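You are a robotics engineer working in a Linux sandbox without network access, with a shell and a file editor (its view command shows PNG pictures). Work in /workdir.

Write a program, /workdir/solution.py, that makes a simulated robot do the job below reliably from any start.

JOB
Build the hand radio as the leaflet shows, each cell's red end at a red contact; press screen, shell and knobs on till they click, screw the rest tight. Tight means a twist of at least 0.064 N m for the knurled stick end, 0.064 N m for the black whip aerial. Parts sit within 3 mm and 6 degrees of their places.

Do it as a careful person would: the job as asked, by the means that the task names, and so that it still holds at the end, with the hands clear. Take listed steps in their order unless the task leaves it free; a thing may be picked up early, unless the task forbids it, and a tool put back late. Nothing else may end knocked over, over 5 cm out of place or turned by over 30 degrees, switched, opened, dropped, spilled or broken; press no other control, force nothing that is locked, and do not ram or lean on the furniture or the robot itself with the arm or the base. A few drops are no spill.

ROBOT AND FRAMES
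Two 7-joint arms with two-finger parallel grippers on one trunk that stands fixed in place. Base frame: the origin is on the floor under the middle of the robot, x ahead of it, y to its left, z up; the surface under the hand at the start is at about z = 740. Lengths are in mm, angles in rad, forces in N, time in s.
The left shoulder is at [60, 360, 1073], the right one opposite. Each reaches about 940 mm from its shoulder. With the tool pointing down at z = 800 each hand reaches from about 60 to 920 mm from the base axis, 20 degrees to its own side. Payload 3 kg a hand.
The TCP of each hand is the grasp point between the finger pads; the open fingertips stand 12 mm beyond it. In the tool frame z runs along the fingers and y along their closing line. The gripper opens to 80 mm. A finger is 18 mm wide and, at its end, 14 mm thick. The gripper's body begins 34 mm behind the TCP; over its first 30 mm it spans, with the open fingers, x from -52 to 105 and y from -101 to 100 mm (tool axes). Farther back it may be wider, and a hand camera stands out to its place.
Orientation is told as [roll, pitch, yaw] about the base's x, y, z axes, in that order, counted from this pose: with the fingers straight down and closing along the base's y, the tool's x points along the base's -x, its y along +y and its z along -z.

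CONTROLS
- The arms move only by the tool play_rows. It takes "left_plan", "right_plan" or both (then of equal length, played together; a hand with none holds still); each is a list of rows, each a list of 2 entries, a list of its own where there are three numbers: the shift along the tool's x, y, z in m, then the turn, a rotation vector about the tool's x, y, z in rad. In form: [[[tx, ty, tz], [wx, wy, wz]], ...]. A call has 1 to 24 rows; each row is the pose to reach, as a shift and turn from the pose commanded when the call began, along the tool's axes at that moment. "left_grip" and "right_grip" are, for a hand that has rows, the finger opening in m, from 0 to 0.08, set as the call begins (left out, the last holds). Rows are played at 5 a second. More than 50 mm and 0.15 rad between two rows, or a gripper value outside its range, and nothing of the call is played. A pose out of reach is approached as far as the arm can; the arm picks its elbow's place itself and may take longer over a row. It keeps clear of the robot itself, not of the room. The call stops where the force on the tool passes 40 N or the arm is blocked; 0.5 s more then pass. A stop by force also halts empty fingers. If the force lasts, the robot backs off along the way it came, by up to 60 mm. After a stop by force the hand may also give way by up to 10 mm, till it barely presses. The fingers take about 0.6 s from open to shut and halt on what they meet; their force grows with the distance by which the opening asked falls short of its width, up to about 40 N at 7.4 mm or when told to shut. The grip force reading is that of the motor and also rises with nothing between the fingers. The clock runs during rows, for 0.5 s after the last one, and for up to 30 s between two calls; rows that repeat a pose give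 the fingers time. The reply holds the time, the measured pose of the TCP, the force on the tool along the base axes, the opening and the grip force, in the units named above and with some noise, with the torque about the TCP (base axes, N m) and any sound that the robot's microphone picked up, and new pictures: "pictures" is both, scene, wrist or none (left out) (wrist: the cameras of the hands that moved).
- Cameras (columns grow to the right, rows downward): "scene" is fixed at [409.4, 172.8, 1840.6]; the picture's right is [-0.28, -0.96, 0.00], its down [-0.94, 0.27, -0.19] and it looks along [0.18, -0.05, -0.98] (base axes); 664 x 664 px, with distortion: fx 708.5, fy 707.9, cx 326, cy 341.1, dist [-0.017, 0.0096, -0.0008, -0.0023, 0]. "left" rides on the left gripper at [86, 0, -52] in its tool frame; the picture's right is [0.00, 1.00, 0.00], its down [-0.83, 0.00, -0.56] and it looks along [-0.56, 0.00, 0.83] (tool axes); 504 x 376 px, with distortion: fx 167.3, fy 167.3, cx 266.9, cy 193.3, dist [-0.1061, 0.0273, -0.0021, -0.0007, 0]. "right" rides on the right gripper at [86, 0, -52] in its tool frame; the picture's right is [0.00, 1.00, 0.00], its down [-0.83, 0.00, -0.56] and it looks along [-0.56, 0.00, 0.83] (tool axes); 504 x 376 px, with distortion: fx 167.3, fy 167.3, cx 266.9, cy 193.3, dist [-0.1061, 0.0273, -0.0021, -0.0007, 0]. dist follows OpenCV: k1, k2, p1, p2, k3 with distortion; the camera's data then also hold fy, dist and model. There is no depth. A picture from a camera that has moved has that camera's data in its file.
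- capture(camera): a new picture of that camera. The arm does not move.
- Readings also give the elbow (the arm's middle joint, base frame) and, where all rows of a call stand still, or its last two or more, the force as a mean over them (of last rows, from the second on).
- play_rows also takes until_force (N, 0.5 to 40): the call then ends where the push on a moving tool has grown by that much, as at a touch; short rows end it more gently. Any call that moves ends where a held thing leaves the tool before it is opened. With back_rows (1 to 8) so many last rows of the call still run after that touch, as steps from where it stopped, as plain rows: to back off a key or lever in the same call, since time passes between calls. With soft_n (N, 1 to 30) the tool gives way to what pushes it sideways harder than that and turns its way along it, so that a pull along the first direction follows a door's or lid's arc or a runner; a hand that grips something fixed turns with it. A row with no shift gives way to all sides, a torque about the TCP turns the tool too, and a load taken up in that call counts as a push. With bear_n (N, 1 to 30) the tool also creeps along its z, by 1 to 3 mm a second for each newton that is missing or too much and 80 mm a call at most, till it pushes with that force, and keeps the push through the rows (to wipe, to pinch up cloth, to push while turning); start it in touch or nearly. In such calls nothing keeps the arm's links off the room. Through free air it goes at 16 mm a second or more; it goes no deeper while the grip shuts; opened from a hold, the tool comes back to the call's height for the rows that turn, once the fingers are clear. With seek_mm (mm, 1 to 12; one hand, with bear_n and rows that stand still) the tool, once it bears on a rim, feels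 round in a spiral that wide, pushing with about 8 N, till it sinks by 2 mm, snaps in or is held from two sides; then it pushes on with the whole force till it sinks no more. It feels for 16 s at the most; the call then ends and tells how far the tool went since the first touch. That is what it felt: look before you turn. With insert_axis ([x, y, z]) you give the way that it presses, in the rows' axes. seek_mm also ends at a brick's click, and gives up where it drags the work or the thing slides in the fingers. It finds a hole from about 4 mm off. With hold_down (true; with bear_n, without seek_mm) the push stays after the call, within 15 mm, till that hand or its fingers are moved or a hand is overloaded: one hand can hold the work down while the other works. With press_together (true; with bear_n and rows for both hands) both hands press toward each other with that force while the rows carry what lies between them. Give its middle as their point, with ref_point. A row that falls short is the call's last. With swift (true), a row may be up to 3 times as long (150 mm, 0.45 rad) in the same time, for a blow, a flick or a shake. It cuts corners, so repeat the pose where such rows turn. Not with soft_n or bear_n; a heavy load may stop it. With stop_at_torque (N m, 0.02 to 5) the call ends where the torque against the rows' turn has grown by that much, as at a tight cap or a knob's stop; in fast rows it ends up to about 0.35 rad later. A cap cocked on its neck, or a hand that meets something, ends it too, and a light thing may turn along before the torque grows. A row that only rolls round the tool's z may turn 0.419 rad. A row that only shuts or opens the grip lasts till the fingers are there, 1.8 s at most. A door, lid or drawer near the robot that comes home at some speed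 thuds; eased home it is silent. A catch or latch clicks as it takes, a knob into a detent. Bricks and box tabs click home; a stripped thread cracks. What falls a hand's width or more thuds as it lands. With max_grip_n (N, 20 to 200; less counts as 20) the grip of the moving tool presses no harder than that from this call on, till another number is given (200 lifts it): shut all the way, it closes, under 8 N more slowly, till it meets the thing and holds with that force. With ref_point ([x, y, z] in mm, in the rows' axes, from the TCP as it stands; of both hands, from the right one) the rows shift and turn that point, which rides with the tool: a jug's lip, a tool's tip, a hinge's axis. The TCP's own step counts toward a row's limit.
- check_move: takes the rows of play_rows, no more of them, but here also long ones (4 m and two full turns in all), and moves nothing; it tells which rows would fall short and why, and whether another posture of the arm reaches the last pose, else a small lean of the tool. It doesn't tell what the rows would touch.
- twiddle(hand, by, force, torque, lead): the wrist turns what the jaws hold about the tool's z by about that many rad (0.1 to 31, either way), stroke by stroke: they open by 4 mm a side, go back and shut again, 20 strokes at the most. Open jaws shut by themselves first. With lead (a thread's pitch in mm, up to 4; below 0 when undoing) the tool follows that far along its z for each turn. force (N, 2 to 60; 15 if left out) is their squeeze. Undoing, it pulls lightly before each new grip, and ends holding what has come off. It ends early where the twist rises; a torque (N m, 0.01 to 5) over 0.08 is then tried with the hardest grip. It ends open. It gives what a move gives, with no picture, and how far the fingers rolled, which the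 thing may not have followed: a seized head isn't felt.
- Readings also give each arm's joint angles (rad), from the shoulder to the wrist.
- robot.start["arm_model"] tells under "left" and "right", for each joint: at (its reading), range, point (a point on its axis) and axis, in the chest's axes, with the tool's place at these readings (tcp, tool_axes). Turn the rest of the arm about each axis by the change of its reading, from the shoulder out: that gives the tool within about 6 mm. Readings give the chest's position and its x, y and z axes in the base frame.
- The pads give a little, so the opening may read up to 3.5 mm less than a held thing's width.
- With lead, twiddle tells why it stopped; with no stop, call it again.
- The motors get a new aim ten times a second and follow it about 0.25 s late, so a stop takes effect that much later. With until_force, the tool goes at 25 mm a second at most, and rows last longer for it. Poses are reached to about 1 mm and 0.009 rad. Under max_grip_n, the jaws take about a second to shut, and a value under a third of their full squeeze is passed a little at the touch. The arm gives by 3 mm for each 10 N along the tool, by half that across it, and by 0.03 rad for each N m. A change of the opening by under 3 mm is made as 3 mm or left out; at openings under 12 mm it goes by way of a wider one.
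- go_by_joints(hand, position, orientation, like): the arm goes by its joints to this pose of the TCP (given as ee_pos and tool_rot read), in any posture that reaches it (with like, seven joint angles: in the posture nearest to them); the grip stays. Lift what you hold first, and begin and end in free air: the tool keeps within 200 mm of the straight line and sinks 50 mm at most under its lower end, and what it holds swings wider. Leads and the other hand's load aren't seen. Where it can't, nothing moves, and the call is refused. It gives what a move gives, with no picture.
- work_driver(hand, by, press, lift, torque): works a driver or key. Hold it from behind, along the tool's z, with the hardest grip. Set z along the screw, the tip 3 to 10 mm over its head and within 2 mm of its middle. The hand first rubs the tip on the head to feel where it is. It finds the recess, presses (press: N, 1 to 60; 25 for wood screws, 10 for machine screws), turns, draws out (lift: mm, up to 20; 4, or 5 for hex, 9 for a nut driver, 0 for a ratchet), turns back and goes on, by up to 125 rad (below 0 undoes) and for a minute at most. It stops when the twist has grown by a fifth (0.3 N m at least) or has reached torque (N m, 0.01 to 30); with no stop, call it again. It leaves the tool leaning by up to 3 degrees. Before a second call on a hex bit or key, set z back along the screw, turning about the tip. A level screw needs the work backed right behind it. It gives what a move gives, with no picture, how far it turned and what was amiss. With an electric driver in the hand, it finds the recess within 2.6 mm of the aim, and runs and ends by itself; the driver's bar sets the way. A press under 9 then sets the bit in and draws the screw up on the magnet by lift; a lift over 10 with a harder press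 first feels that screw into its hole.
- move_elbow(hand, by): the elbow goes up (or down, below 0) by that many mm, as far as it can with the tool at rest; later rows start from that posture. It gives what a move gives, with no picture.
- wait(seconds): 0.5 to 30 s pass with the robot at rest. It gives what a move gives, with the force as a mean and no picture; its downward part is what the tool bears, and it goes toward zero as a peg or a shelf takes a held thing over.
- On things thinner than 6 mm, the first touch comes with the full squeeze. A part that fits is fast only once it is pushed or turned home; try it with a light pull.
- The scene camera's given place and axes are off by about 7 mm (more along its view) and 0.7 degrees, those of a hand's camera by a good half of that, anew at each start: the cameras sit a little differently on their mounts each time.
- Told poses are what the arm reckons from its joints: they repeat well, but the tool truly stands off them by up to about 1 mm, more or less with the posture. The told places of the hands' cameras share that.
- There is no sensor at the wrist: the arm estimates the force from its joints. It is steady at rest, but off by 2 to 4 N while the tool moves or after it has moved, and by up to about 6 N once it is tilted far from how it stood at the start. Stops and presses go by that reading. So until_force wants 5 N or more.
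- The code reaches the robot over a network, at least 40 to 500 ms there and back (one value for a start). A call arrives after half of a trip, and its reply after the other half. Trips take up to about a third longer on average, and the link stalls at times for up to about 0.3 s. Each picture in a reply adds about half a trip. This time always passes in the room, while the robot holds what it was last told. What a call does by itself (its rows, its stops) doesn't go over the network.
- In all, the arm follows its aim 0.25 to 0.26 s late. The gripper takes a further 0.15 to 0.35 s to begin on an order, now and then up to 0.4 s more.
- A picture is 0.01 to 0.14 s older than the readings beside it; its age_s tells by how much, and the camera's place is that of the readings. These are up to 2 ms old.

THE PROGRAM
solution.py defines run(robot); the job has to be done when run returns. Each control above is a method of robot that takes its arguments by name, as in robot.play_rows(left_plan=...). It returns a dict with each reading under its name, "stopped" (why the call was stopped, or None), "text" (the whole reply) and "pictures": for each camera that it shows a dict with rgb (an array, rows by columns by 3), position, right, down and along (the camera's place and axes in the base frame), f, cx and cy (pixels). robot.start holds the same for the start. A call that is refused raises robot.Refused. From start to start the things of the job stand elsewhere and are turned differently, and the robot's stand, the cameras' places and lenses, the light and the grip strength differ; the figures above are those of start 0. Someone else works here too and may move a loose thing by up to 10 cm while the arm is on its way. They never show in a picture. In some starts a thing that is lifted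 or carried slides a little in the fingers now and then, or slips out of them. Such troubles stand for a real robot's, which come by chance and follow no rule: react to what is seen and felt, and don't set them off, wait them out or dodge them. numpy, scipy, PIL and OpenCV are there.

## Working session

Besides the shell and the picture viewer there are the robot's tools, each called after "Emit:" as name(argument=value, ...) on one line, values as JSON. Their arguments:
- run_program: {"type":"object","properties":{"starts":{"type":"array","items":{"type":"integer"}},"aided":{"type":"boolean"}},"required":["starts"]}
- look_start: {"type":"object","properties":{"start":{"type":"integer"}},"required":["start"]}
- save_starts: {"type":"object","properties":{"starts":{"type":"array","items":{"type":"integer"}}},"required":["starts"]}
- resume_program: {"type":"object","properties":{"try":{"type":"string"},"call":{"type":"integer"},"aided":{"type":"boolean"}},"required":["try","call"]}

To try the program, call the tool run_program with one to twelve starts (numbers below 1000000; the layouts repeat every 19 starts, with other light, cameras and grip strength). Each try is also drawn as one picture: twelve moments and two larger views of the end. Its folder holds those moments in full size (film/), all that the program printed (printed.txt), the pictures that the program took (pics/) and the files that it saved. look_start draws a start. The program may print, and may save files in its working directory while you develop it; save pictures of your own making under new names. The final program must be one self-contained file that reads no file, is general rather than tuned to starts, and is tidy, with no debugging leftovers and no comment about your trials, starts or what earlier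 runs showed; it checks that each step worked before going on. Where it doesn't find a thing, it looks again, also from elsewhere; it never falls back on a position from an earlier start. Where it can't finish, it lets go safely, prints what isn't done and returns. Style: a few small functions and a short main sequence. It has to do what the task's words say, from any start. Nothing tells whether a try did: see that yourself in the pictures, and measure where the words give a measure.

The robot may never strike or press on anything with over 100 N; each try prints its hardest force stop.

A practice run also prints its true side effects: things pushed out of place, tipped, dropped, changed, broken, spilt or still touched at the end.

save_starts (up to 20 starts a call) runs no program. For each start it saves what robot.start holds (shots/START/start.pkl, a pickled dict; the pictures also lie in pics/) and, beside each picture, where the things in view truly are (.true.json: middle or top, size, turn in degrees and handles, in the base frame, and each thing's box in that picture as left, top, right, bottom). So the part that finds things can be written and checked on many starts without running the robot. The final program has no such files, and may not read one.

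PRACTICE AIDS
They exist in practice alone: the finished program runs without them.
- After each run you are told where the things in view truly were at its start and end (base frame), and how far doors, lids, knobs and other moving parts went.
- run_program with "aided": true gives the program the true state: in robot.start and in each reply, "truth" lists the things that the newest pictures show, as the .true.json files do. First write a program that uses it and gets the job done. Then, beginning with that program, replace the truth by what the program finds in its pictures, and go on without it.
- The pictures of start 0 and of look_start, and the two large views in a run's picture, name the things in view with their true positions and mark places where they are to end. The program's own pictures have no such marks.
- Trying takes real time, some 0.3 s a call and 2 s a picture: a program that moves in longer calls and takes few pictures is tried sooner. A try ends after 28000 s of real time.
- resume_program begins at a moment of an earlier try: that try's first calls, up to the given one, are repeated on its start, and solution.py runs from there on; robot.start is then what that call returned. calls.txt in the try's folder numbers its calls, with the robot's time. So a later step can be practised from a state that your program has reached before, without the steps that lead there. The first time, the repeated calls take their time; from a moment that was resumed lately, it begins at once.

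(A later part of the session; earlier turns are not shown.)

Emit:
run_program(starts=[0,2,4,6,16,3,7,8,15,13,9,11], aided=true)

```text
start 0: the program ran to its end; ended at 438 s after 123 calls; force stops 0; side effects: none; picture: runs/012_start0/film.png
truly, at the start (base frame, mm): round cell middle [535.0, 378.0, 749.0], turned 106.0 degrees; red stick gimbal middle [719.0, 432.0, 773.0], turned 113.0 degrees; trim pot middle [539.0, 156.0, 761.0], turned -134.0 degrees; round cell middle [639.0, 355.0, 758.0], turned -90.0 degrees; blue stick gimbal middle [898.0, 415.0, 764.0], turned -51.0 degrees; trim pot middle [614.0, 430.0, 770.0], turned 25.0 degrees; small speaker middle [778.0, 181.0, 758.0], turned -10.0 degrees; main circuit board middle [681.0, 215.0, 761.0], turned -90.0 degrees; sender module middle [867.0, 321.0, 749.0], turned -44.0 degrees; radio screen middle [790.0, 290.0, 761.0], turned -90.0 degrees; upper radio shell middle [705.0, -195.0, 769.0], turned -90.0 degrees; orange trim knob middle [602.0, 90.0, 756.0], turned -24.0 degrees; orange trim knob middle [446.0, -63.0, 747.0], turned 19.0 degrees; knurled stick end middle [534.0, 29.0, 746.0], turned -105.0 degrees; knurled stick end middle [544.0, -131.0, 746.0], turned 162.0 degrees; black whip aerial middle [805.0, -110.0, 790.0], turned -90.0 degrees
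truly, at the end (base frame, mm): round cell middle [535.0, 378.0, 749.0], turned 106.0 degrees; red stick gimbal middle [700.0, 100.0, 778.0], turned 89.0 degrees; trim pot middle [539.0, 156.0, 761.0], turned -134.0 degrees; round cell middle [639.0, 355.0, 758.0], turned -90.0 degrees; blue stick gimbal middle [898.0, 415.0, 764.0], turned -51.0 degrees; trim pot middle [614.0, 430.0, 770.0], turned 25.0 degrees; small speaker middle [778.0, 181.0, 758.0], turned -10.0 degrees; main circuit board middle [681.0, 215.0, 761.0], turned -90.0 degrees; sender module middle [866.0, 320.0, 748.0], turned -42.0 degrees; radio screen middle [790.0, 290.0, 761.0], turned -90.0 degrees; upper radio shell middle [705.0, -195.0, 769.0], turned -90.0 degrees; orange trim knob middle [602.0, 90.0, 756.0], turned -24.0 degrees; orange trim knob middle [446.0, -63.0, 747.0], turned 19.0 degrees; knurled stick end middle [700.0, 100.0, 802.0], turned -178.0 degrees; knurled stick end middle [544.0, -131.0, 746.0], turned 162.0 degrees; black whip aerial middle [805.0, -110.0, 790.0], turned -90.0 degrees

start 2: the program ran to its end; ended at 442 s after 223 calls; force stops 0; side effects: none; picture: runs/012_start2/film.png
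truly, at the start (base frame, mm): round cell middle [460.0, 391.0, 749.0], turned -130.0 degrees; red stick gimbal middle [665.0, 315.0, 773.0], turned -90.0 degrees; trim pot middle [434.0, 109.0, 761.0], turned 80.0 degrees; round cell middle [589.0, 305.0, 758.0], turned -90.0 degrees; blue stick gimbal middle [670.0, 380.0, 773.0], turned 94.0 degrees; trim pot middle [540.0, -23.0, 770.0], turned 42.0 degrees; small speaker middle [647.0, 118.0, 758.0], turned -110.0 degrees; main circuit board middle [631.0, 165.0, 761.0], turned -90.0 degrees; sender module middle [858.0, 291.0, 760.0], turned 149.0 degrees; radio screen middle [823.0, 333.0, 760.0], turned -167.0 degrees; upper radio shell middle [655.0, -245.0, 769.0], turned -90.0 degrees; orange trim knob middle [465.0, -125.0, 747.0], turned -140.0 degrees; orange trim knob middle [490.0, -393.0, 747.0], turned 56.0 degrees; knurled stick end middle [481.0, -85.0, 746.0], turned 84.0 degrees; knurled stick end middle [495.0, -271.0, 746.0], turned -86.0 degrees; black whip aerial middle [755.0, -160.0, 790.0], turned -90.0 degrees
truly, at the end (base frame, mm): red stick gimbal middle [665.0, 315.0, 773.0], turned -90.0 degrees; trim pot middle [434.0, 109.0, 761.0], turned 80.0 degrees; blue stick gimbal middle [650.0, -50.0, 778.0], turned 89.0 degrees; trim pot middle [540.0, -23.0, 770.0], turned 43.0 degrees; small speaker middle [647.0, 118.0, 758.0], turned -110.0 degrees; main circuit board middle [631.0, 165.0, 761.0], turned -90.0 degrees; sender module middle [858.0, 291.0, 760.0], turned 149.0 degrees; radio screen middle [823.0, 333.0, 760.0], turned -167.0 degrees; upper radio shell middle [655.0, -245.0, 769.0], turned -90.0 degrees; orange trim knob middle [465.0, -125.0, 747.0], turned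 -140.0 degrees; orange trim knob middle [490.0, -393.0, 747.0], turned 56.0 degrees; knurled stick end middle [446.0, 0.0, 746.0], turned 90.0 degrees; knurled stick end middle [495.0, -271.0, 746.0], turned -86.0 degrees; lower radio shell middle [650.0, 0.0, 759.0], turned -90.0 degrees; blue kit board middle [650.0, 0.0, 749.0], turned -90.0 degrees
Trying again: the left arm did not get to where it was sent
Trying again: the stick end could not be set the right way up
Trying again: the stick end could not be set the right way up

start 4: the program ran to its end; ended at 165 s after 79 calls; force stops 0; side effects: none; picture: runs/012_start4/film.png
truly, at the start (base frame, mm): round cell middle [534.0, 281.0, 754.0], turned 3.0 degrees; red stick gimbal middle [837.0, 305.0, 773.0], turned -159.0 degrees; trim pot middle [599.0, 115.0, 770.0], turned -178.0 degrees; round cell middle [639.0, 355.0, 758.0], turned -90.0 degrees; blue stick gimbal middle [739.0, 449.0, 771.0], turned -55.0 degrees; trim pot middle [527.0, 219.0, 751.0], turned 35.0 degrees; small speaker middle [791.0, 160.0, 758.0], turned 114.0 degrees; main circuit board middle [681.0, 215.0, 761.0], turned -90.0 degrees; sender module middle [899.0, 324.0, 760.0], turned 61.0 degrees; radio screen middle [675.0, 435.0, 761.0], turned -101.0 degrees; upper radio shell middle [705.0, -195.0, 769.0], turned -90.0 degrees; orange trim knob middle [406.0, -67.0, 747.0], turned -125.0 degrees; orange trim knob middle [538.0, -75.0, 747.0], turned 54.0 degrees; knurled stick end middle [587.0, -86.0, 755.0], turned 170.0 degrees; knurled stick end middle [582.0, -141.0, 755.0], turned 118.0 degrees; black whip aerial middle [805.0, -110.0, 790.0], turned -90.0 degrees
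truly, at the end (base frame, mm): red stick gimbal middle [700.0, 100.0, 778.0], turned -180.0 degrees; trim pot middle [599.0, 115.0, 770.0], turned -178.0 degrees; round cell middle [640.0, 355.0, 758.0], turned -90.0 degrees; blue stick gimbal middle [739.0, 449.0, 771.0], turned -55.0 degrees; small speaker middle [791.0, 160.0, 758.0], turned 114.0 degrees; main circuit board middle [681.0, 215.0, 761.0], turned -90.0 degrees; sender module middle [899.0, 324.0, 760.0], turned 61.0 degrees; radio screen middle [675.0, 435.0, 761.0], turned -101.0 degrees; upper radio shell middle [705.0, -195.0, 769.0], turned -90.0 degrees; orange trim knob middle [406.0, -67.0, 747.0], turned -125.0 degrees; orange trim knob middle [538.0, -75.0, 747.0], turned 54.0 degrees; knurled stick end middle [647.0, -85.0, 755.0], turned 148.0 degrees; knurled stick end middle [582.0, -140.0, 755.0], turned 123.0 degrees; black whip aerial middle [805.0, -110.0, 790.0], turned -90.0 degrees; lower radio shell middle [700.0, 50.0, 759.0], turned -90.0 degrees; blue kit board middle [700.0, 50.0, 749.0], turned -90.0 degrees
Trying again: the stick end is not under the hand
Trying again: the stick end was not where it had been

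start 6: the program ran to its end; ended at 403 s after 127 calls; force stops 0; side effects: none; picture: runs/012_start6/film.png
truly, at the start (base frame, mm): round cell middle [535.0, 214.0, 754.0], turned -166.0 degrees; red stick gimbal middle [753.0, 319.0, 773.0], turned -122.0 degrees; trim pot middle [538.0, 297.0, 761.0], turned 109.0 degrees; round cell middle [639.0, 255.0, 758.0], turned -90.0 degrees; blue stick gimbal middle [907.0, 297.0, 764.0], turned -45.0 degrees; trim pot middle [561.0, -27.0, 770.0], turned -99.0 degrees; small speaker middle [800.0, 11.0, 758.0], turned -136.0 degrees; main circuit board middle [681.0, 115.0, 761.0], turned -90.0 degrees; sender module middle [645.0, 332.0, 769.0], turned -155.0 degrees; radio screen middle [863.0, 210.0, 752.0], turned -61.0 degrees; upper radio shell middle [705.0, -295.0, 769.0], turned -90.0 degrees; orange trim knob middle [596.0, -421.0, 756.0], turned 140.0 degrees; orange trim knob middle [536.0, -201.0, 747.0], turned -98.0 degrees; knurled stick end middle [566.0, -322.0, 755.0], turned -166.0 degrees; knurled stick end middle [546.0, -353.0, 746.0], turned -158.0 degrees; black whip aerial middle [805.0, -210.0, 790.0], turned -90.0 degrees
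truly, at the end (base frame, mm): round cell middle [534.0, 214.0, 754.0], turned -166.0 degrees; red stick gimbal middle [753.0, 319.0, 773.0], turned -122.0 degrees; trim pot middle [538.0, 297.0, 761.0], turned 109.0 degrees; round cell middle [639.0, 255.0, 758.0], turned -90.0 degrees; blue stick gimbal middle [699.0, -101.0, 778.0], turned -89.0 degrees; trim pot middle [561.0, -27.0, 770.0], turned -99.0 degrees; small speaker middle [800.0, 11.0, 758.0], turned -136.0 degrees; main circuit board middle [681.0, 115.0, 761.0], turned -90.0 degrees; sender module middle [645.0, 332.0, 769.0], turned -155.0 degrees; radio screen middle [863.0, 210.0, 752.0], turned -61.0 degrees; upper radio shell middle [705.0, -295.0, 769.0], turned -90.0 degrees; orange trim knob middle [596.0, -421.0, 756.0], turned 140.0 degrees; orange trim knob middle [536.0, -201.0, 747.0], turned -98.0 degrees; knurled stick end middle [699.0, -101.0, 802.0], turned -119.0 degrees; knurled stick end middle [546.0, -353.0, 746.0], turned -158.0 degrees; black whip aerial middle [805.0, -210.0, 790.0], turned -90.0 degrees
Trying again: the stick end has slid in the fingers

start 16: the program ran to its end; ended at 576 s after 317 calls; force stops 1, the hardest at 42 N; side effects: none; picture: runs/012_start16/film.png
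truly, at the start (base frame, mm): round cell middle [545.0, 387.0, 749.0], turned 84.0 degrees; red stick gimbal middle [877.0, 328.0, 764.0], turned 30.0 degrees; trim pot middle [524.0, 294.0, 749.0], turned 75.0 degrees; round cell middle [620.0, 364.0, 758.0], turned 178.0 degrees; blue stick gimbal middle [706.0, 427.0, 764.0], turned -117.0 degrees; trim pot middle [537.0, 186.0, 761.0], turned -137.0 degrees; small speaker middle [833.0, 13.0, 758.0], turned -113.0 degrees; main circuit board middle [681.0, 165.0, 761.0], turned -90.0 degrees; sender module middle [779.0, 365.0, 769.0], turned 134.0 degrees; radio screen middle [790.0, 240.0, 761.0], turned -90.0 degrees; upper radio shell middle [705.0, -245.0, 769.0], turned -90.0 degrees; orange trim knob middle [575.0, -73.0, 756.0], turned 176.0 degrees; orange trim knob middle [537.0, -287.0, 747.0], turned 55.0 degrees; knurled stick end middle [521.0, -181.0, 746.0], turned -122.0 degrees; knurled stick end middle [543.0, -236.0, 746.0], turned 118.0 degrees; black whip aerial middle [805.0, -160.0, 790.0], turned -90.0 degrees
truly, at the end (base frame, mm): round cell middle [545.0, 387.0, 749.0], turned 84.0 degrees; red stick gimbal middle [528.0, 98.0, 764.0], turned -38.0 degrees; trim pot middle [524.0, 294.0, 749.0], turned 75.0 degrees; round cell middle [620.0, 364.0, 758.0], turned 178.0 degrees; trim pot middle [537.0, 186.0, 761.0], turned -137.0 degrees; small speaker middle [833.0, 13.0, 758.0], turned -113.0 degrees; main circuit board middle [681.0, 165.0, 761.0], turned -90.0 degrees; sender module middle [779.0, 365.0, 769.0], turned 134.0 degrees; radio screen middle [790.0, 240.0, 761.0], turned -90.0 degrees; upper radio shell middle [705.0, -245.0, 769.0], turned -90.0 degrees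; orange trim knob middle [575.0, -73.0, 756.0], turned 176.0 degrees; orange trim knob middle [537.0, -287.0, 747.0], turned 55.0 degrees; knurled stick end middle [528.0, 98.0, 792.0], turned 135.0 degrees; knurled stick end middle [543.0, -236.0, 746.0], turned 118.0 degrees; black whip aerial middle [805.0, -160.0, 790.0], turned -90.0 degrees; lower radio shell middle [700.0, 1.0, 759.0], turned -90.0 degrees
Trying again: the red gimbal has slid in the fingers
Trying again: the stick end has slid in the fingers
Trying again: the stick end was not where it had been

start 3: the program ran to its end; ended at 271 s after 79 calls; force stops 0; side effects: none; picture: runs/012_start3/film.png
truly, at the start (base frame, mm): round cell middle [501.0, 228.0, 756.0], turned -21.0 degrees; red stick gimbal middle [641.0, 281.0, 773.0], turned 55.0 degrees; trim pot middle [464.0, -89.0, 761.0], turned -160.0 degrees; round cell middle [589.0, 205.0, 758.0], turned -90.0 degrees; blue stick gimbal middle [665.0, 140.0, 773.0], turned -90.0 degrees; trim pot middle [493.0, 153.0, 761.0], turned -82.0 degrees; small speaker middle [739.0, -147.0, 758.0], turned -107.0 degrees; main circuit board middle [631.0, 65.0, 761.0], turned -90.0 degrees; sender module middle [743.0, 282.0, 769.0], turned -109.0 degrees; radio screen middle [740.0, 140.0, 761.0], turned -90.0 degrees; upper radio shell middle [655.0, -345.0, 769.0], turned -90.0 degrees; orange trim knob middle [476.0, -245.0, 747.0], turned -63.0 degrees; orange trim knob middle [529.0, -198.0, 756.0], turned 17.0 degrees; knurled stick end middle [527.0, -154.0, 755.0], turned 173.0 degrees; knurled stick end middle [522.0, -233.0, 755.0], turned 156.0 degrees; black whip aerial middle [755.0, -260.0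, 790.0], turned -90.0 degrees
truly, at the end (base frame, mm): round cell middle [500.0, 228.0, 756.0], turned -21.0 degrees; red stick gimbal middle [641.0, 281.0, 773.0], turned 55.0 degrees; trim pot middle [464.0, -89.0, 761.0], turned -160.0 degrees; round cell middle [590.0, 205.0, 758.0], turned -90.0 degrees; blue stick gimbal middle [665.0, 140.0, 773.0], turned -90.0 degrees; trim pot middle [493.0, 153.0, 761.0], turned -82.0 degrees; small speaker middle [739.0, -147.0, 758.0], turned -107.0 degrees; main circuit board middle [631.0, 65.0, 761.0], turned -90.0 degrees; sender module middle [695.0, -100.0, 774.0], turned -89.0 degrees; radio screen middle [740.0, 140.0, 761.0], turned -90.0 degrees; upper radio shell middle [655.0, -345.0, 769.0], turned -90.0 degrees; orange trim knob middle [476.0, -245.0, 747.0], turned -63.0 degrees; orange trim knob middle [529.0, -198.0, 756.0], turned 18.0 degrees; knurled stick end middle [526.0, -154.0, 755.0], turned 178.0 degrees; knurled stick end middle [521.0, -233.0, 755.0], turned 151.0 degrees; black whip aerial middle [695.0, -100.0, 828.0], turned -77.0 degrees

start 7: the program ran to its end; ended at 321 s after 101 calls; force stops 0; side effects: none; picture: runs/012_start7/film.png
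truly, at the start (base frame, mm): round cell middle [481.0, 355.0, 749.0], turned -64.0 degrees; red stick gimbal middle [779.0, 438.0, 773.0], turned 83.0 degrees; trim pot middle [567.0, 412.0, 770.0], turned 16.0 degrees; round cell middle [589.0, 355.0, 758.0], turned -90.0 degrees; blue stick gimbal middle [665.0, 290.0, 773.0], turned -90.0 degrees; trim pot middle [479.0, 131.0, 751.0], turned -147.0 degrees; small speaker middle [639.0, 168.0, 758.0], turned -42.0 degrees; main circuit board middle [631.0, 215.0, 761.0], turned -90.0 degrees; sender module middle [642.0, 452.0, 760.0], turned -3.0 degrees; radio screen middle [838.0, 324.0, 752.0], turned 10.0 degrees; upper radio shell middle [655.0, -195.0, 769.0], turned -90.0 degrees; orange trim knob middle [491.0, -145.0, 747.0], turned 138.0 degrees; orange trim knob middle [545.0, -77.0, 756.0], turned -136.0 degrees; knurled stick end middle [489.0, -208.0, 746.0], turned -81.0 degrees; knurled stick end middle [491.0, -251.0, 746.0], turned -147.0 degrees; black whip aerial middle [755.0, -110.0, 790.0], turned -90.0 degrees
truly, at the end (base frame, mm): round cell middle [481.0, 355.0, 749.0], turned -64.0 degrees; red stick gimbal middle [779.0, 438.0, 773.0], turned 83.0 degrees; trim pot middle [567.0, 412.0, 770.0], turned 16.0 degrees; round cell middle [590.0, 355.0, 758.0], turned -90.0 degrees; blue stick gimbal middle [665.0, 290.0, 773.0], turned -90.0 degrees; trim pot middle [479.0, 131.0, 751.0], turned -147.0 degrees; small speaker middle [639.0, 168.0, 758.0], turned -42.0 degrees; main circuit board middle [631.0, 215.0, 761.0], turned -90.0 degrees; sender module middle [695.0, 50.0, 774.0], turned -89.0 degrees; radio screen middle [838.0, 324.0, 752.0], turned 10.0 degrees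; upper radio shell middle [655.0, -195.0, 769.0], turned -90.0 degrees; orange trim knob middle [491.0, -145.0, 747.0], turned 138.0 degrees; orange trim knob middle [545.0, -77.0, 756.0], turned -136.0 degrees; knurled stick end middle [489.0, -208.0, 746.0], turned -81.0 degrees; knurled stick end middle [491.0, -251.0, 746.0], turned -147.0 degrees; black whip aerial middle [695.0, 50.0, 828.0], turned -99.0 degrees
Trying again: the left arm did not get to where it was sent

start 8: the program ran to its end; ended at 160 s after 72 calls; force stops 0; side effects: none; picture: runs/012_start8/film.png
truly, at the start (base frame, mm): round cell middle [439.0, 114.0, 749.0], turned -37.0 degrees; red stick gimbal middle [628.0, 465.0, 764.0], turned -3.0 degrees; trim pot middle [496.0, 160.0, 761.0], turned -88.0 degrees; round cell middle [589.0, 305.0, 758.0], turned -90.0 degrees; blue stick gimbal middle [665.0, 240.0, 773.0], turned -90.0 degrees; trim pot middle [535.0, 73.0, 770.0], turned 118.0 degrees; small speaker middle [735.0, 24.0, 758.0], turned 162.0 degrees; main circuit board middle [631.0, 165.0, 761.0], turned -90.0 degrees; sender module middle [850.0, 347.0, 760.0], turned -15.0 degrees; radio screen middle [710.0, 376.0, 761.0], turned 163.0 degrees; upper radio shell middle [655.0, -245.0, 769.0], turned -90.0 degrees; orange trim knob middle [529.0, -21.0, 756.0], turned -156.0 degrees; orange trim knob middle [570.0, -371.0, 756.0], turned -146.0 degrees; knurled stick end middle [477.0, -107.0, 746.0], turned 70.0 degrees; knurled stick end middle [407.0, -200.0, 746.0], turned -66.0 degrees; black whip aerial middle [755.0, -160.0, 790.0], turned -90.0 degrees
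truly, at the end (base frame, mm): round cell middle [439.0, 114.0, 749.0], turned -37.0 degrees; red stick gimbal middle [628.0, 465.0, 764.0], turned -3.0 degrees; trim pot middle [496.0, 160.0, 761.0], turned -88.0 degrees; round cell middle [589.0, 305.0, 758.0], turned -90.0 degrees; blue stick gimbal middle [665.0, 240.0, 773.0], turned -90.0 degrees; trim pot middle [692.0, 59.0, 775.0], turned 90.0 degrees; small speaker middle [735.0, 24.0, 758.0], turned 162.0 degrees; main circuit board middle [631.0, 165.0, 761.0], turned -90.0 degrees; sender module middle [850.0, 347.0, 760.0], turned -15.0 degrees; radio screen middle [710.0, 376.0, 761.0], turned 163.0 degrees; upper radio shell middle [655.0, -245.0, 769.0], turned -90.0 degrees; orange trim knob middle [692.0, 59.0, 793.0], turned -164.0 degrees; orange trim knob middle [570.0, -371.0, 756.0], turned -146.0 degrees; knurled stick end middle [477.0, -107.0, 746.0], turned 70.0 degrees; knurled stick end middle [407.0, -200.0, 746.0], turned -66.0 degrees; black whip aerial middle [755.0, -160.0, 790.0], turned -90.0 degrees

start 15: the program ran to its end; ended at 253 s after 129 calls; force stops 0; side effects: none; picture: runs/012_start15/film.png
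truly, at the start (base frame, mm): round cell middle [534.0, 410.0, 754.0], turned -17.0 degrees; red stick gimbal middle [794.0, 462.0, 773.0], turned -81.0 degrees; trim pot middle [536.0, 105.0, 761.0], turned 128.0 degrees; round cell middle [640.0, 475.0, 758.0], turned 68.0 degrees; blue stick gimbal middle [715.0, 340.0, 773.0], turned -90.0 degrees; trim pot middle [506.0, 250.0, 761.0], turned 153.0 degrees; small speaker middle [814.0, 283.0, 758.0], turned 87.0 degrees; main circuit board middle [681.0, 265.0, 761.0], turned -90.0 degrees; sender module middle [736.0, 468.0, 769.0], turned -137.0 degrees; radio screen middle [904.0, 393.0, 752.0], turned 54.0 degrees; upper radio shell middle [705.0, -145.0, 769.0], turned -90.0 degrees; orange trim knob middle [545.0, -239.0, 747.0], turned -94.0 degrees; orange trim knob middle [591.0, -308.0, 750.0], turned -3.0 degrees; knurled stick end middle [581.0, 43.0, 755.0], turned 28.0 degrees; knurled stick end middle [582.0, -74.0, 755.0], turned 127.0 degrees; black whip aerial middle [805.0, -60.0, 790.0], turned -90.0 degrees
truly, at the end (base frame, mm): round cell middle [534.0, 410.0, 754.0], turned -17.0 degrees; red stick gimbal middle [794.0, 462.0, 773.0], turned -81.0 degrees; trim pot middle [743.0, 158.0, 775.0], turned 90.0 degrees; round cell middle [640.0, 475.0, 758.0], turned 68.0 degrees; blue stick gimbal middle [715.0, 340.0, 773.0], turned -90.0 degrees; trim pot middle [506.0, 250.0, 761.0], turned 153.0 degrees; small speaker middle [814.0, 283.0, 758.0], turned 87.0 degrees; main circuit board middle [681.0, 265.0, 761.0], turned -90.0 degrees; sender module middle [736.0, 468.0, 769.0], turned -137.0 degrees; radio screen middle [904.0, 393.0, 752.0], turned 54.0 degrees; upper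 radio shell middle [705.0, -145.0, 769.0], turned -90.0 degrees; orange trim knob middle [485.0, -316.0, 747.0], turned -93.0 degrees; orange trim knob middle [743.0, 158.0, 793.0], turned 49.0 degrees; knurled stick end middle [581.0, 43.0, 755.0], turned 28.0 degrees; knurled stick end middle [582.0, -74.0, 755.0], turned 127.0 degrees; black whip aerial middle [805.0, -60.0, 790.0], turned -90.0 degrees
Trying again: the pot has slid in the fingers
Trying again: the knob was not where it had been

start 13: the program ran to its end; ended at 133 s after 70 calls; force stops 0; side effects: none; picture: runs/012_start13/film.png
truly, at the start (base frame, mm): round cell middle [556.0, 393.0, 757.0], turned 169.0 degrees; red stick gimbal middle [796.0, 430.0, 773.0], turned -117.0 degrees; trim pot middle [581.0, 239.0, 770.0], turned 93.0 degrees; round cell middle [639.0, 355.0, 758.0], turned -90.0 degrees; blue stick gimbal middle [662.0, 453.0, 770.0], turned 170.0 degrees; trim pot middle [540.0, 357.0, 761.0], turned -5.0 degrees; small speaker middle [822.0, 143.0, 758.0], turned 91.0 degrees; main circuit board middle [681.0, 215.0, 761.0], turned -90.0 degrees; sender module middle [735.0, 411.0, 769.0], turned -176.0 degrees; radio screen middle [860.0, 319.0, 752.0], turned 88.0 degrees; upper radio shell middle [705.0, -195.0, 769.0], turned -90.0 degrees; orange trim knob middle [550.0, -204.0, 752.0], turned 15.0 degrees; orange trim knob middle [537.0, -3.0, 747.0], turned 148.0 degrees; knurled stick end middle [560.0, -133.0, 755.0], turned -135.0 degrees; knurled stick end middle [488.0, -135.0, 746.0], turned 163.0 degrees; black whip aerial middle [805.0, -110.0, 790.0], turned -90.0 degrees
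truly, at the end (base frame, mm): round cell middle [555.0, 393.0, 757.0], turned 169.0 degrees; red stick gimbal middle [796.0, 430.0, 773.0], turned -117.0 degrees; trim pot middle [742.0, 108.0, 775.0], turned 90.0 degrees; round cell middle [640.0, 355.0, 758.0], turned -90.0 degrees; blue stick gimbal middle [662.0, 453.0, 770.0], turned 171.0 degrees; trim pot middle [540.0, 357.0, 761.0], turned -5.0 degrees; small speaker middle [822.0, 143.0, 758.0], turned 91.0 degrees; main circuit board middle [681.0, 215.0, 761.0], turned -90.0 degrees; sender module middle [735.0, 411.0, 769.0], turned -176.0 degrees; radio screen middle [860.0, 319.0, 752.0], turned 88.0 degrees; upper radio shell middle [705.0, -195.0, 769.0], turned -90.0 degrees; orange trim knob middle [550.0, -204.0, 752.0], turned 15.0 degrees; orange trim knob middle [742.0, 108.0, 793.0], turned 153.0 degrees; knurled stick end middle [560.0, -133.0, 755.0], turned -136.0 degrees; knurled stick end middle [488.0, -135.0, 746.0], turned 163.0 degrees; black whip aerial middle [805.0, -110.0, 790.0], turned -90.0 degrees

start 9: the program ran to its end; ended at 173 s after 89 calls; force stops 0; side effects: radio aerial is still touched; picture: runs/012_start9/film.png
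truly, at the start (base frame, mm): round cell middle [608.0, 340.0, 758.0], turned 69.0 degrees; red stick gimbal middle [888.0, 286.0, 764.0], turned 115.0 degrees; trim pot middle [504.0, 148.0, 761.0], turned 115.0 degrees; round cell middle [639.0, 255.0, 758.0], turned -90.0 degrees; blue stick gimbal middle [715.0, 190.0, 773.0], turned -90.0 degrees; trim pot middle [606.0, -28.0, 770.0], turned 23.0 degrees; small speaker middle [787.0, 38.0, 758.0], turned 44.0 degrees; main circuit board middle [681.0, 115.0, 761.0], turned -90.0 degrees; sender module middle [837.0, 359.0, 765.0], turned 63.0 degrees; radio screen middle [661.0, 331.0, 761.0], turned -72.0 degrees; upper radio shell middle [705.0, -295.0, 769.0], turned -90.0 degrees; orange trim knob middle [614.0, -428.0, 756.0], turned -170.0 degrees; orange trim knob middle [547.0, -378.0, 747.0], turned -180.0 degrees; knurled stick end middle [480.0, -162.0, 746.0], turned -150.0 degrees; knurled stick end middle [455.0, -215.0, 746.0], turned -159.0 degrees; black whip aerial middle [805.0, -210.0, 790.0], turned -90.0 degrees
truly, at the end (base frame, mm): round cell middle [608.0, 340.0, 758.0], turned 69.0 degrees; red stick gimbal middle [888.0, 286.0, 764.0], turned 115.0 degrees; trim pot middle [504.0, 148.0, 761.0], turned 115.0 degrees; round cell middle [639.0, 255.0, 758.0], turned -90.0 degrees; blue stick gimbal middle [715.0, 190.0, 773.0], turned -90.0 degrees; trim pot middle [606.0, -28.0, 770.0], turned 23.0 degrees; small speaker middle [787.0, 38.0, 758.0], turned 44.0 degrees; main circuit board middle [681.0, 115.0, 761.0], turned -90.0 degrees; sender module middle [652.0, -4.0, 764.0], turned -86.0 degrees; radio screen middle [661.0, 331.0, 761.0], turned -72.0 degrees;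 upper radio shell middle [705.0, -295.0, 769.0], turned -90.0 degrees; orange trim knob middle [614.0, -428.0, 756.0], turned -170.0 degrees; orange trim knob middle [547.0, -378.0, 747.0], turned -180.0 degrees; knurled stick end middle [480.0, -162.0, 746.0], turned -150.0 degrees; knurled stick end middle [455.0, -215.0, 746.0], turned -159.0 degrees; black whip aerial middle [744.0, -50.0, 873.0], turned -87.0 degrees
Trying again: the aerial has slid in the fingers
Trying again: the aerial has slid in the fingers

start 11: the program ran to its end; ended at 186 s after 100 calls; force stops 0; side effects: radio knob0 is still touched; picture: runs/012_start11/film.png
truly, at the start (base frame, mm): round cell middle [433.0, 180.0, 749.0], turned 99.0 degrees; red stick gimbal middle [649.0, 328.0, 773.0], turned -173.0 degrees; trim pot middle [540.0, -67.0, 770.0], turned 125.0 degrees; round cell middle [589.0, 255.0, 758.0], turned -90.0 degrees; blue stick gimbal middle [665.0, 190.0, 773.0], turned -90.0 degrees; trim pot middle [526.0, 9.0, 770.0], turned 158.0 degrees; small speaker middle [756.0, 100.0, 758.0], turned 97.0 degrees; main circuit board middle [631.0, 115.0, 761.0], turned -90.0 degrees; sender module middle [858.0, 185.0, 760.0], turned -21.0 degrees; radio screen middle [747.0, 326.0, 761.0], turned 136.0 degrees; upper radio shell middle [655.0, -295.0, 769.0], turned -90.0 degrees; orange trim knob middle [446.0, -173.0, 747.0], turned -16.0 degrees; orange trim knob middle [421.0, -239.0, 747.0], turned 105.0 degrees; knurled stick end middle [473.0, -49.0, 746.0], turned 131.0 degrees; knurled stick end middle [527.0, -205.0, 755.0], turned 47.0 degrees; black whip aerial middle [755.0, -210.0, 790.0], turned -90.0 degrees
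truly, at the end (base frame, mm): round cell middle [433.0, 180.0, 749.0], turned 99.0 degrees; red stick gimbal middle [649.0, 328.0, 773.0], turned -173.0 degrees; trim pot middle [540.0, -67.0, 770.0], turned 125.0 degrees; round cell middle [589.0, 255.0, 758.0], turned -90.0 degrees; blue stick gimbal middle [665.0, 190.0, 773.0], turned -90.0 degrees; trim pot middle [693.0, 9.0, 775.0], turned 90.0 degrees; small speaker middle [756.0, 100.0, 758.0], turned 97.0 degrees; main circuit board middle [631.0, 115.0, 761.0], turned -90.0 degrees; sender module middle [858.0, 185.0, 760.0], turned -21.0 degrees; radio screen middle [747.0, 326.0, 761.0], turned 136.0 degrees; upper radio shell middle [651.0, -50.0, 781.0], turned -90.0 degrees; orange trim knob middle [692.0, 8.0, 837.0], turned -21.0 degrees; orange trim knob middle [421.0, -239.0, 747.0], turned 105.0 degrees; knurled stick end middle [473.0, -49.0, 746.0], turned 131.0 degrees; knurled stick end middle [527.0, -204.0, 755.0], turned 108.0 degrees; black whip aerial middle [755.0, -210.0, 790.0], turned -90.0 degrees
Trying again: the knob has slid in the fingers
Trying again: the knob has slid in the fingers
```

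```bash
cd /workdir; cat > tr.sh <<'E'
#!/bin/bash
# usage: tr.sh run [from [to]]
grep -E "^#" runs/$1/trace.txt | grep -vE "CHECKPOINT| tune | posture | at grip |HEARD" | awk -v a=${2:-0} -v b=${3:-99999} '{n=substr($1,2)+0; if(n>=a&&n<=b)print}' | sed -E 's/ +/ /g; s/\[ /[/g; s/ \]/]/g; s/the force on the tool changed by as much as w/force/; s/[0-9.]+e-0[5-9]/0/g; s/ \[\]$//; s/it sank and bears again, or is held from two /sank/; s/the twist at the wrist rose to the torque ask/TORQUE/' | cut -c1-190
E
chmod +x tr.sh; for s in 0 6 9; do echo == $s; ./tr.sh 012_start$s; done; grep -h HEARD runs/012_*/trace.txt | head -3
```

```text
== 0
#34 locate red gimbal 0.48 [718.96 433.17 772.87] 1.33 0
#34 plan red gimbal left 1.05 [0. 0. 20.5] 0 0 0
#36 pick red gimbal left stroke 22 drift [0.06 -0.5 -0.08] 0.646
#38 gripped 43.4 of 43.6 [-0.71 0.06 0.35] 0.671
#41 hold 0 [-0.04 0.04 -0.1] 0.11 [0. 12. 3.] 0.64 of 0.671
#41 aim [-0.28 0.23 -0.02] 0.867
#44 down [0.28 -0.15 -0.15] [0. 1. 0.2] w 43.4 force
#45 push [0.58 -0.45 -0.35] [-2.4 2. 7.7] w 43.4 None
#46 hold 0 [0.16 -0.02 -0.17] 0.0708 [-2. 13. 1.] 0.598 of 0.671
#50 seated red gimbal [0.22 -0.72 -0.77] [-8. 12. -6.] 0.652 0.942
#50 route 240 -0.435 10
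#54 locate stick end 0.465 [534.04 29.74 746.13] 0.936 1.57
#58 bore stick end 1.57 [0.01] [2.1]
#58 plan stick end left 0.232 [-9. -0. 8.7] 0 0 1.57
#60 pick stick end left stroke 22 drift [0.64 0.56 -0.01] 0.479
#62 gripped 10.8 of 11.7 [-0.73 0.02 0.06] 0.661
#65 hold 0 [0.2 0.05 -0.06] 0.0846 [0. 1. -0.] 0.671 of 0.661
#67 set [0.17 -0.08 -0.17] [-0.3 0.4 0.4] w 10.8 None
#74 locate stick end 0.454 [497.49 14.66 746.26] 0.695 1.57
#77 bore stick end 1.57 [0.06] [2.09]
#77 plan stick end right 3.57 [-10.39 0.04 12.44] 0.436 0.874 0.26
#81 pick stick end right stroke 22 drift [0.42 0.11 -0.01] 0.554
#83 gripped 10.9 of 11.7 [-0.75 0.14 -1.32] 0.368
#86 hold 0 [0.51 0.01 0.8] 0.942 [-1. -39. -2.] 0.688 of 0.368
#88 set [-1.97 0.89 0.84] [0.5 0.4 1.] w 10.9 None
#95 locate stick end 0.432 [491.98 17.51 749.05] 3.88 0
#95 bore stick end 0 [-0.07 0.1]
#95 plan stick end left 0.212 [-0. 0. 14.7] 0 0 0
#101 pick stick end left stroke 22 drift [0.67 -0.9 -0.01] 0.609
#103 gripped 11.2 of 11.7 [-0.17 0.01 -0.65] 0.46
#106 hold 0 [-0.14 0.09 0.09] 0.0868 [1. -1. -0.] 0.583 of 0.46
#106 aim [0.06 0.34 0.06] 0.85
#109 down [0.35 0.43 4.79] [0.2 1.1 0.8] w 11.2 force
#110 seek [1.25 0.53 3.49] [-4.3 2.9 9.8] w 10.9 None ['the left tool went since the first touch: [0.7, 0.3, -1.2]']
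#112 push [1.25 0.43 3.59] [-2. 1.2 4.4] w 10.9 None
#113 hold -0.3 [-0.29 -0.04 -0.95] 0.95 [1. -17. 0.] 0.544 of 0.46
#115 twiddle [0.25 0.93 2.99] [-0.3 0. -0.3] w 19.3 None ['fingers rolled: 12.008', 'strokes: 5']
#116 twiddle [-0.85 0.73 3.19] [-0.7 1.5 0.2] w 19.3 None ['fingers rolled: 12.008', 'strokes: 6']
#117 twiddle [-1.75 0.83 3.39] [-0.5 1.1 0.] w 19.3 None ['fingers rolled: 12.008', 'strokes: 6']
#118 twiddle [-1.85 0.33 3.49] [0. -0.3 -0.5] w 19.3 TORQUE ['fingers rolled: 2.094', 'strokes: 3']
#123 seated stick end [0.01 0.47 0.33] [-2. 1. -0.] 0.376 0.435
== 6
#35 locate blue gimbal 0.334 [906.4 296.61 763.53] 0.967 0
#35 plan blue gimbal left 2.39 [0. 0.77 17.83] 0.524 0.524 0
#38 pick blue gimbal left stroke 22 drift [0.88 -0.57 -0.09] 0.408
#40 gripped 43.6 of 43.6 [-0.41 0.11 -0.76] 0.262
#43 hold 0 [-0.29 -0.04 0.18] 0.0516 [4. 1. -1.] 0.365 of 0.262
#45 set [-0.09 -0.06 -0.98] [0.7 -2.5 0.1] w 43.6 None
#50 route 240 -2.71 17
#52 locate blue gimbal 0.307 [459.94 10.1 763.51] 0.538 0
#52 plan blue gimbal right 1.06 [0. 0. 20.5] 0 0 0
#57 pick blue gimbal right stroke 22 drift [0.45 0.31 -0.08] 0.546
#59 gripped 43.6 of 43.6 [-0.88 0.1 0.15] 0.447
#62 hold 0 [0.04 -0. -0.05] 0.0239 [-3. 17. 1.] 0.564 of 0.447
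#62 aim [-0.08 -0.14 0.06] 0.876
#65 down [0.44 0.57 -0.25] [1.3 0.6 0.3] w 43.6 force
#66 push [0.64 0.47 -0.35] [-0.9 -0.3 6.5] w 43.6 None
#67 hold 0 [0.06 0.02 -0.1] 0.064 [-2. 11. -1.] 0.454 of 0.447
#71 seated blue gimbal [0.15 0.69 -0.55] [7. 13. -4.] 0.612 0.825
#75 locate stick end 0.392 [566.46 -321.46 754.66] 28.2 1.57
#78 bore stick end 1.57 [0.01] [0.83]
#78 plan stick end left 3.54 [10.89 -0.13 13.83] 0.524 0.877 0.17
#83 pick stick end left stroke 22 drift [-0.05 -1.35 -0.] 0.609
#85 gripped 10.8 of 11.7 [-0.46 -0.02 -0.15] 0.442
#88 hold 0 [0.28 0.08 0.3] 0.421 [0. -105. 2.] 0.605 of 0.442
#88 TROUBLE the stick end has slid in the fingers
#93 set [-0.06 -0.6 1.45] [0.9 -0.3 0.7] w 10.7 force
#101 locate stick end 0.3 [469.11 -1.56 748.68] 3.18 0
#101 bore stick end 0 [-0.79 -0.19]
#101 plan stick end right 0.208 [-0. 0. 14.7] 0 0 0
#105 pick stick end right stroke 22 drift [0.81 -0.44 -0.] 0.417
#107 gripped 10.9 of 11.7 [-0.52 0.03 0.57] 0.42
#110 hold 0 [1.05 -0. -0.35] 0.307 [-2. 34. 0.] 0.501 of 0.42
#110 aim [0.33 0.06 0.03] 0.858
#113 down [0.4 0.08 8.98] [0.4 0. 1.1] w 10.9 force
#114 seek [-3.1 1.98 3.28] [1.5 -1.6 8.5] w 10.9 None ['the right tool went since the first touch: [-3.5, 1.8, -5.4]']
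#116 push [-2.7 2.28 3.28] [-1.8 -1.1 4.2] w 10.9 None
#117 hold 0 [0.96 0.05 -0.14] 0.436 [-1. -25. 0.] 0.476 of 0.42
#119 twiddle [-2. -1.02 4.28] [1.1 0.2 0.5] w 19 None ['fingers rolled: 12.008', 'strokes: 5']
#120 twiddle [-1.5 -1.82 3.78] [1.9 -0.9 -1.5] w 19.1 None ['fingers rolled: 12.008', 'strokes: 5']
#121 twiddle [-1.2 -1.22 3.38] [1.5 -0.6 0.1] w 19.1 None ['fingers rolled: 12.008', 'strokes: 6']
#122 twiddle [-1. -1.52 2.28] [1.8 0.4 -0.2] w 19.4 TORQUE ['fingers rolled: 1.449', 'strokes: 3']
#127 seated stick end [-0.39 -0.39 0.28] [-26. 4. 2.] 0.546 0.664
== 9
#34 locate sender 0.409 [837.2 358.33 763.85] 7.18 0.288
#34 plan sender left 1.33 [0. 1.74 21.65] 0.152 0.175 0
#36 pick sender left stroke 22 drift [0.14 0.26 0.01] 0.633
#38 gripped 15.3 of 15.6 [-0.55 0.06 0.38] 0.496
#42 hold -0.2 [0.07 0.06 -0.29] 0.214 [4. 16. -3.] 0.522 of 0.496
#42 aim [-0.19 0.04 -0.08] 0.858
#45 down [0.04 -0.21 -0.01] [-0.2 0.9 4.5] w 15.1 None
#46 push [0.14 -0.51 -0.01] [0.4 -0.4 5.6] w 15.1 None
#47 hold -0.2 [0.65 -0.09 -0.69] 0.233 [6. 22. -7.] 0.315 of 0.496
#51 seated sender [0.03 0.36 0.34] [-26. 5. 13.] 0.571 0.743
#57 locate aerial 0.516 [804.8 -209.78 789.55] 4.59 0
#57 plan aerial right 0.197 [-0. 0. 55.] 0 0 0
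#59 pick aerial right stroke 22 drift [0.32 0.36 0.02] 0.611
#61 gripped 12.2 of 12.4 [1.08 -0.02 -0.75] 0.554
#64 hold 0 [-0.21 -0.05 -0.24] 0.316 [0. -2. -0.] 0.586 of 0.554
#64 aim [0.02 -0.2 -0.05] 0.885
#67 down [-0.47 -0.61 3.11] [-1.7 0.6 2.] w 12.2 force
#68 push [-0.27 -0.51 3.11] [-2. 0.2 6.] w 12.2 None
#69 hold 0 [-0.58 -0.09 -1.25] 1.36 [2. -22. -0.] 0.462 of 0.554
#69 TROUBLE the aerial has slid in the fingers
#75 set [0.14 0.5 0.35] [0.1 1.7 0.7] w 12.2 force
#82 locate aerial 0.539 [483.5 9.97 780.44] 2.32 0
#82 plan aerial right 0.201 [-0. 0. 55.] 0 0 0
#84 pick aerial right stroke 22 drift [0.25 -0.7 0.02] 0.645
#86 gripped 12.2 of 12.4 [0.96 0.03 -0.76] 0.546
#89 hold 0 [-0.31 -0.08 -1.72] 1.58 [-3. 31. 0.] 0.583 of 0.546
#89 TROUBLE the aerial has slid in the fingers
#89 Traceback (most recent call last):
#63 HEARD snap ['heard']
#65 HEARD snap ['heard']
#124 HEARD snap ['heard']
```

```bash
cd /workdir; for s in 16 11 15; do echo == $s; ./tr.sh 012_start$s | grep -v " identify " ; done
```

```text
== 16
#35 locate red gimbal 0.452 [876.07 328.47 762.36] 1.97 0
#35 plan red gimbal left 2.16 [0. 2.26 25.3] 0.175 0.175 0
#38 pick red gimbal left stroke 22 drift [-0.01 0.05 -0.09] 0.546
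#40 gripped 43.5 of 43.6 [-0.19 0.17 -0.93] 0.35
#43 hold 0 [-1.55 0.02 0.37] 0.496 [-5. 30. -2.] 0.418 of 0.35
#43 aim [0.16 -0.37 0.07] 0.778
#46 down [0.09 -0.08 -0.2] [-0.5 -1. 1.1] w 43.5 force
#47 push [0.29 -0.08 -0.7] [-1.9 -0.4 6.3] w 43.5 None
#48 hold 0 [-0.24 -0.23 1.38] 1.08 [1. 104. 9.] 0.273 of 0.35
#48 TROUBLE the red gimbal has slid in the fingers
#53 set [0.53 0.48 -0.93] [0. -1.7 2.1] w 43.5 force
#61 locate red gimbal 0.38 [519.41 47.64 762.59] 0.938 0
#61 plan red gimbal right 1.04 [0. 0. 23.5] 0 0 0
#65 pick red gimbal right stroke 22 drift [0.41 0.48 -0.09] 0.469
#67 gripped 43.5 of 43.6 [-1.25 -0.05 0.6] 0.526
#70 hold 0 [0.08 -0.06 -0.17] 0.117 [-4. -12. 5.] 0.556 of 0.526
#70 aim [0.4 -0.13 0.] 0.732
#73 down [0.02 -0.29 0.11] [-0.5 0.7 2.8] w 43.5 force
#74 push [0.12 0.01 -0.09] [-2.5 -0.4 7.9] w 43.5 None
#75 hold 0 [0.28 -0.04 -0.16] 0.0277 [-4. -7. -3.] 0.571 of 0.526
#79 seated red gimbal [0.46 0.97 -1.03] [-1. 10. 4.] 0.576 0.898
#83 locate stick end 0.458 [520.19 -181.19 744.64] 1.67 1.57
#87 bore stick end 1.57 [0.01] [1.6]
#87 plan stick end right 3.62 [-10.19 -2.04 12.44] 0.436 0.874 0.26
#89 pick stick end right stroke 6 drift [0.75 -0.01 -0.] 0.445
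#91 gripped 10.8 of 11.6 [0.1 0.04 0.22] 0.422
#94 hold 0 [-0.08 -0.04 -0.03] 0.0776 [-1. 35. -3.] 0.628 of 0.422
#96 set [0.48 0.19 0.1] [1.4 -1.4 3.5] w 10.8 None
#103 locate stick end 0.295 [479.6 1.56 747.52] 4.62 0
#103 bore stick end 0 [-0.11 -0.14]
#103 plan stick end right 0.204 [-0. 0. 14.7] 0 0 0
#106 pick stick end right stroke 22 drift [0.77 -0.53 0.] 0.606
#108 gripped 10.8 of 11.7 [-0.37 -0.01 -0.57] 0.466
#111 hold 0 [-0.54 0. 0.27] 0.0716 [1. 4. 0.] 0.603 of 0.466
#111 aim [-0.49 -0.32 -0.01] 0.682
#114 down [0.17 -0.23 5.08] [0.8 -0.1 2.2] w 10.8 force
#115 seek [-2.33 -0.93 5.68] [1. 1.9 1.9] w 10.8 sank['the right tool went since the first touch: [-2.7, -1.0, 0.8]']
#117 seek [-0.33 1.67 3.88] [-0.7 -0.3 0.4] w 10.8 sank['the right tool went since the first touch: [0.6, 2.0, -0.9]']
#119 push [0.07 1.87 3.68] [-1.8 -1.2 3.8] w 10.8 None
#120 hold 0 [0.02 0.04 -0.75] 0.617 [-1. 37. -0.] 0.165 of 0.466
#120 TROUBLE the stick end has slid in the fingers
#126 set [4.85 2.01 40.35] [-0.3 0.6 3.3] w 10.8 the force on the tool passed its limit at 42 ['stops so far: 1, the hardest at 42 N']
#133 locate stick end 0.0855 [539.18 53.65 744.64] 19.3 1.57
#317 TROUBLE the stick end was not where it had been
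#317 Traceback (most recent call last):
== 11
#32 locate pot 0.606 [525.98 9.2 771.37] 1.56 0
#32 plan pot right 0.631 [0. -0. 21.8] 0 0 0
#34 pick pot right stroke 22 drift [0.62 0.08 0.] 0.646
#36 gripped 17.3 of 17.8 [0.17 0.03 -0.4] 0.546
#39 hold -0.2 [-1.33 -0.07 2.01] 1.01 [7. 38. -0.] 0.57 of 0.546
#39 aim [-0.21 0.05 0.03] 0.708
#42 down [0.13 -0.26 1.82] [0.6 -0.1 2.5] w 17.1 force
#43 push [0.53 -0.16 1.62] [-2.5 -2. 9.5] w 17.1 None
#44 hold -0.2 [-1.07 -0.11 2.04] 1.18 [9. 48. -1.] 0.471 of 0.546
#48 seated pot [0.72 -0.16 -0.03] [-11. 8. 1.] 0.729 0.986
#52 locate upper shell 0.733 [655.1 -294.9 770.06] 1.33 0
#52 plan upper shell right 0.62 [20.8 -0. 37.8] 0 0 0
#54 pick upper shell right stroke 22 drift [0.15 0.23 0.1] 0.864
#56 gripped 19.6 of 19.4 [-0.17 0.19 -0.45] 0.821
#59 hold 0 [-0.02 0.01 0.02] 0.00374 [1. -0. -0.] 0.794 of 0.821
#59 aim [0. 0. 0.] 0
#62 down [0.13 0.05 0.85] [0.8 -0.9 1.2] w 19.6 force
#63 push [0.43 0.35 -0.35] [-10.2 -7.6 28.8] w 19.6 None ['heard: snap']
#64 hold 0 [-0.04 0.05 -0.09] 0.106 [-2. 0. 1.] 0.816 of 0.821
#68 seated upper shell [0.56 0.46 0.] [-1. 5. -0.] 0.89 0.986
#72 locate knob 0.415 [445.52 -172.44 748.5] 2.65 0
#72 bore knob 0 [-0.02 0.14]
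#72 plan knob left 0.562 [-0. -0. 14.2] 0 0 0
#72 route 240 -2.55 14
#76 pick knob left stroke 22 drift [0.53 -0.24 -0.04] 0.716
#78 gripped 18.7 of 20 [-2.04 -0.12 1.39] 0.792
#81 hold 0 [1.89 -0.09 -1.7] 0.294 [-5. 99. 1.] 0.518 of 0.792
#81 TROUBLE the knob has slid in the fingers
#85 set [0.13 -0.65 -0.04] [-1.2 -0.5 -0.9] w 18.7 force
#93 locate knob 0.293 [710.09 82.95 757.3] 2.03 0
#93 bore knob 0 [0. 0.01]
#93 plan knob left 0.607 [-0. -0. 14.2] 0 0 0
#95 pick knob left stroke 22 drift [-0.25 -0.66 -0.02] 0.456
#97 gripped 19.1 of 20.1 [-0.76 0.09 0.41] 0.413
#100 hold 0 [-0.21 -0.12 -0.34] 0.413 [3. 99. 0.] 0.518 of 0.413
#100 TROUBLE the knob has slid in the fingers
#100 Traceback (most recent call last):
== 15
#34 locate pot 0.527 [536.36 105.41 761.] 0.879 0
#34 plan pot left 0.631 [0. -0. 23.8] 0 0 0
#36 pick pot left stroke 22 drift [-0.31 0.43 -0.] 0.56
#38 gripped 17 of 17.8 [-0.97 0.19 0.2] 0.399
#41 hold 0 [-0.37 -0.15 0.2] 0.149 [-3. -37. 2.] 0.541 of 0.399
#41 aim [0.22 0.16 0.06] 0.754
#44 down [0.11 0.11 0.16] [0.4 0.1 2.3] w 17 force
#45 push [0.41 0.01 0.06] [-0.1 -0.1 8.4] w 17 None
#46 hold 0 [1.4 -0.03 -0.72] 0.186 [6. -77. -2.] 0.44 of 0.399
#46 TROUBLE the pot has slid in the fingers
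#51 set [0.02 0.4 -0.1] [-1.2 0.9 2.9] w 17 force
#59 locate pot 0.627 [795.36 219.98 770.09] 0.998 0
#59 plan pot left 0.607 [0. 0. 20.8] 0 0 0
#62 pick pot left stroke 22 drift [-0.16 0.22 0.01] 0.644
#64 gripped 21.5 of 21.8 [-1.76 0.1 0.49] 0.537
#67 hold 0 [0.54 0.09 -0.19] 0.146 [-3. -10. -2.] 0.566 of 0.537
#67 aim [0.49 -0.03 0.07] 0.829
#70 down [-0.16 0.05 0.23] [0.1 0. 1.4] w 21.5 force
#71 push [-0.06 -0.05 0.13] [-3.4 1. 8.6] w 21.5 None
#72 hold 0 [0.18 0.13 -0.15] 0.129 [-2. -15. 0.] 0.467 of 0.537
#76 seated pot [-0.71 -0.04 1.08] [-1. -9. -12.] 0.641 1
#82 locate knob 0.156 [545.06 -238.94 747.27] 1.06 0
#86 TROUBLE the knob was not where it had been
#92 locate knob 0.293 [591.57 -307.31 749.84] 32.3 1.57
#94 bore knob 1.57 [] [0.47]
#94 plan knob right 2.45 [6.71 -1.07 13.43] 0.524 0.877 0.17
#97 pick knob right stroke 22 drift [0.01 0.34 -0.06] 0.632
#99 gripped 18.9 of 19.9 [-0.61 -0.04 -0.5] 0.195
#102 hold 0 [0.41 0.03 -0.54] 0.199 [1. 9. -1.] 0.335 of 0.195
#104 set [0.2 -0.08 -1.07] [-3.5 -1.8 3.9] w 18.9 None
#111 locate knob 0.43 [484.18 3.43 747.18] 0.676 0
#111 bore knob 0 [0.01 -0.03]
#111 plan knob left 0.581 [-0. -0. 14.2] 0 0 0
#115 pick knob left stroke 22 drift [-0.22 -0.05 -0.03] 0.686
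#117 gripped 19.2 of 20 [-1.11 0.05 0.65] 0.481
#120 hold 0 [0.19 0.06 -0.56] 0.352 [2. -34. 0.] 0.296 of 0.481
#120 aim [0.68 -0.22 0.04] 0.826
#123 down [0.83 0.14 1.96] [-1.7 -0.1 2.4] w 19.2 force
#124 push [2.53 -0.06 -0.24] [-5.1 1.3 23.7] w 19.2 None ['heard: snap']
#125 hold 0 [-0.72 0.07 -0.21] 0.6 [2. 51. 0.] 0.658 of 0.481
#129 seated knob [0.9 -0. -0.65] [-10. 16. 3.] 0.657 0.839
```

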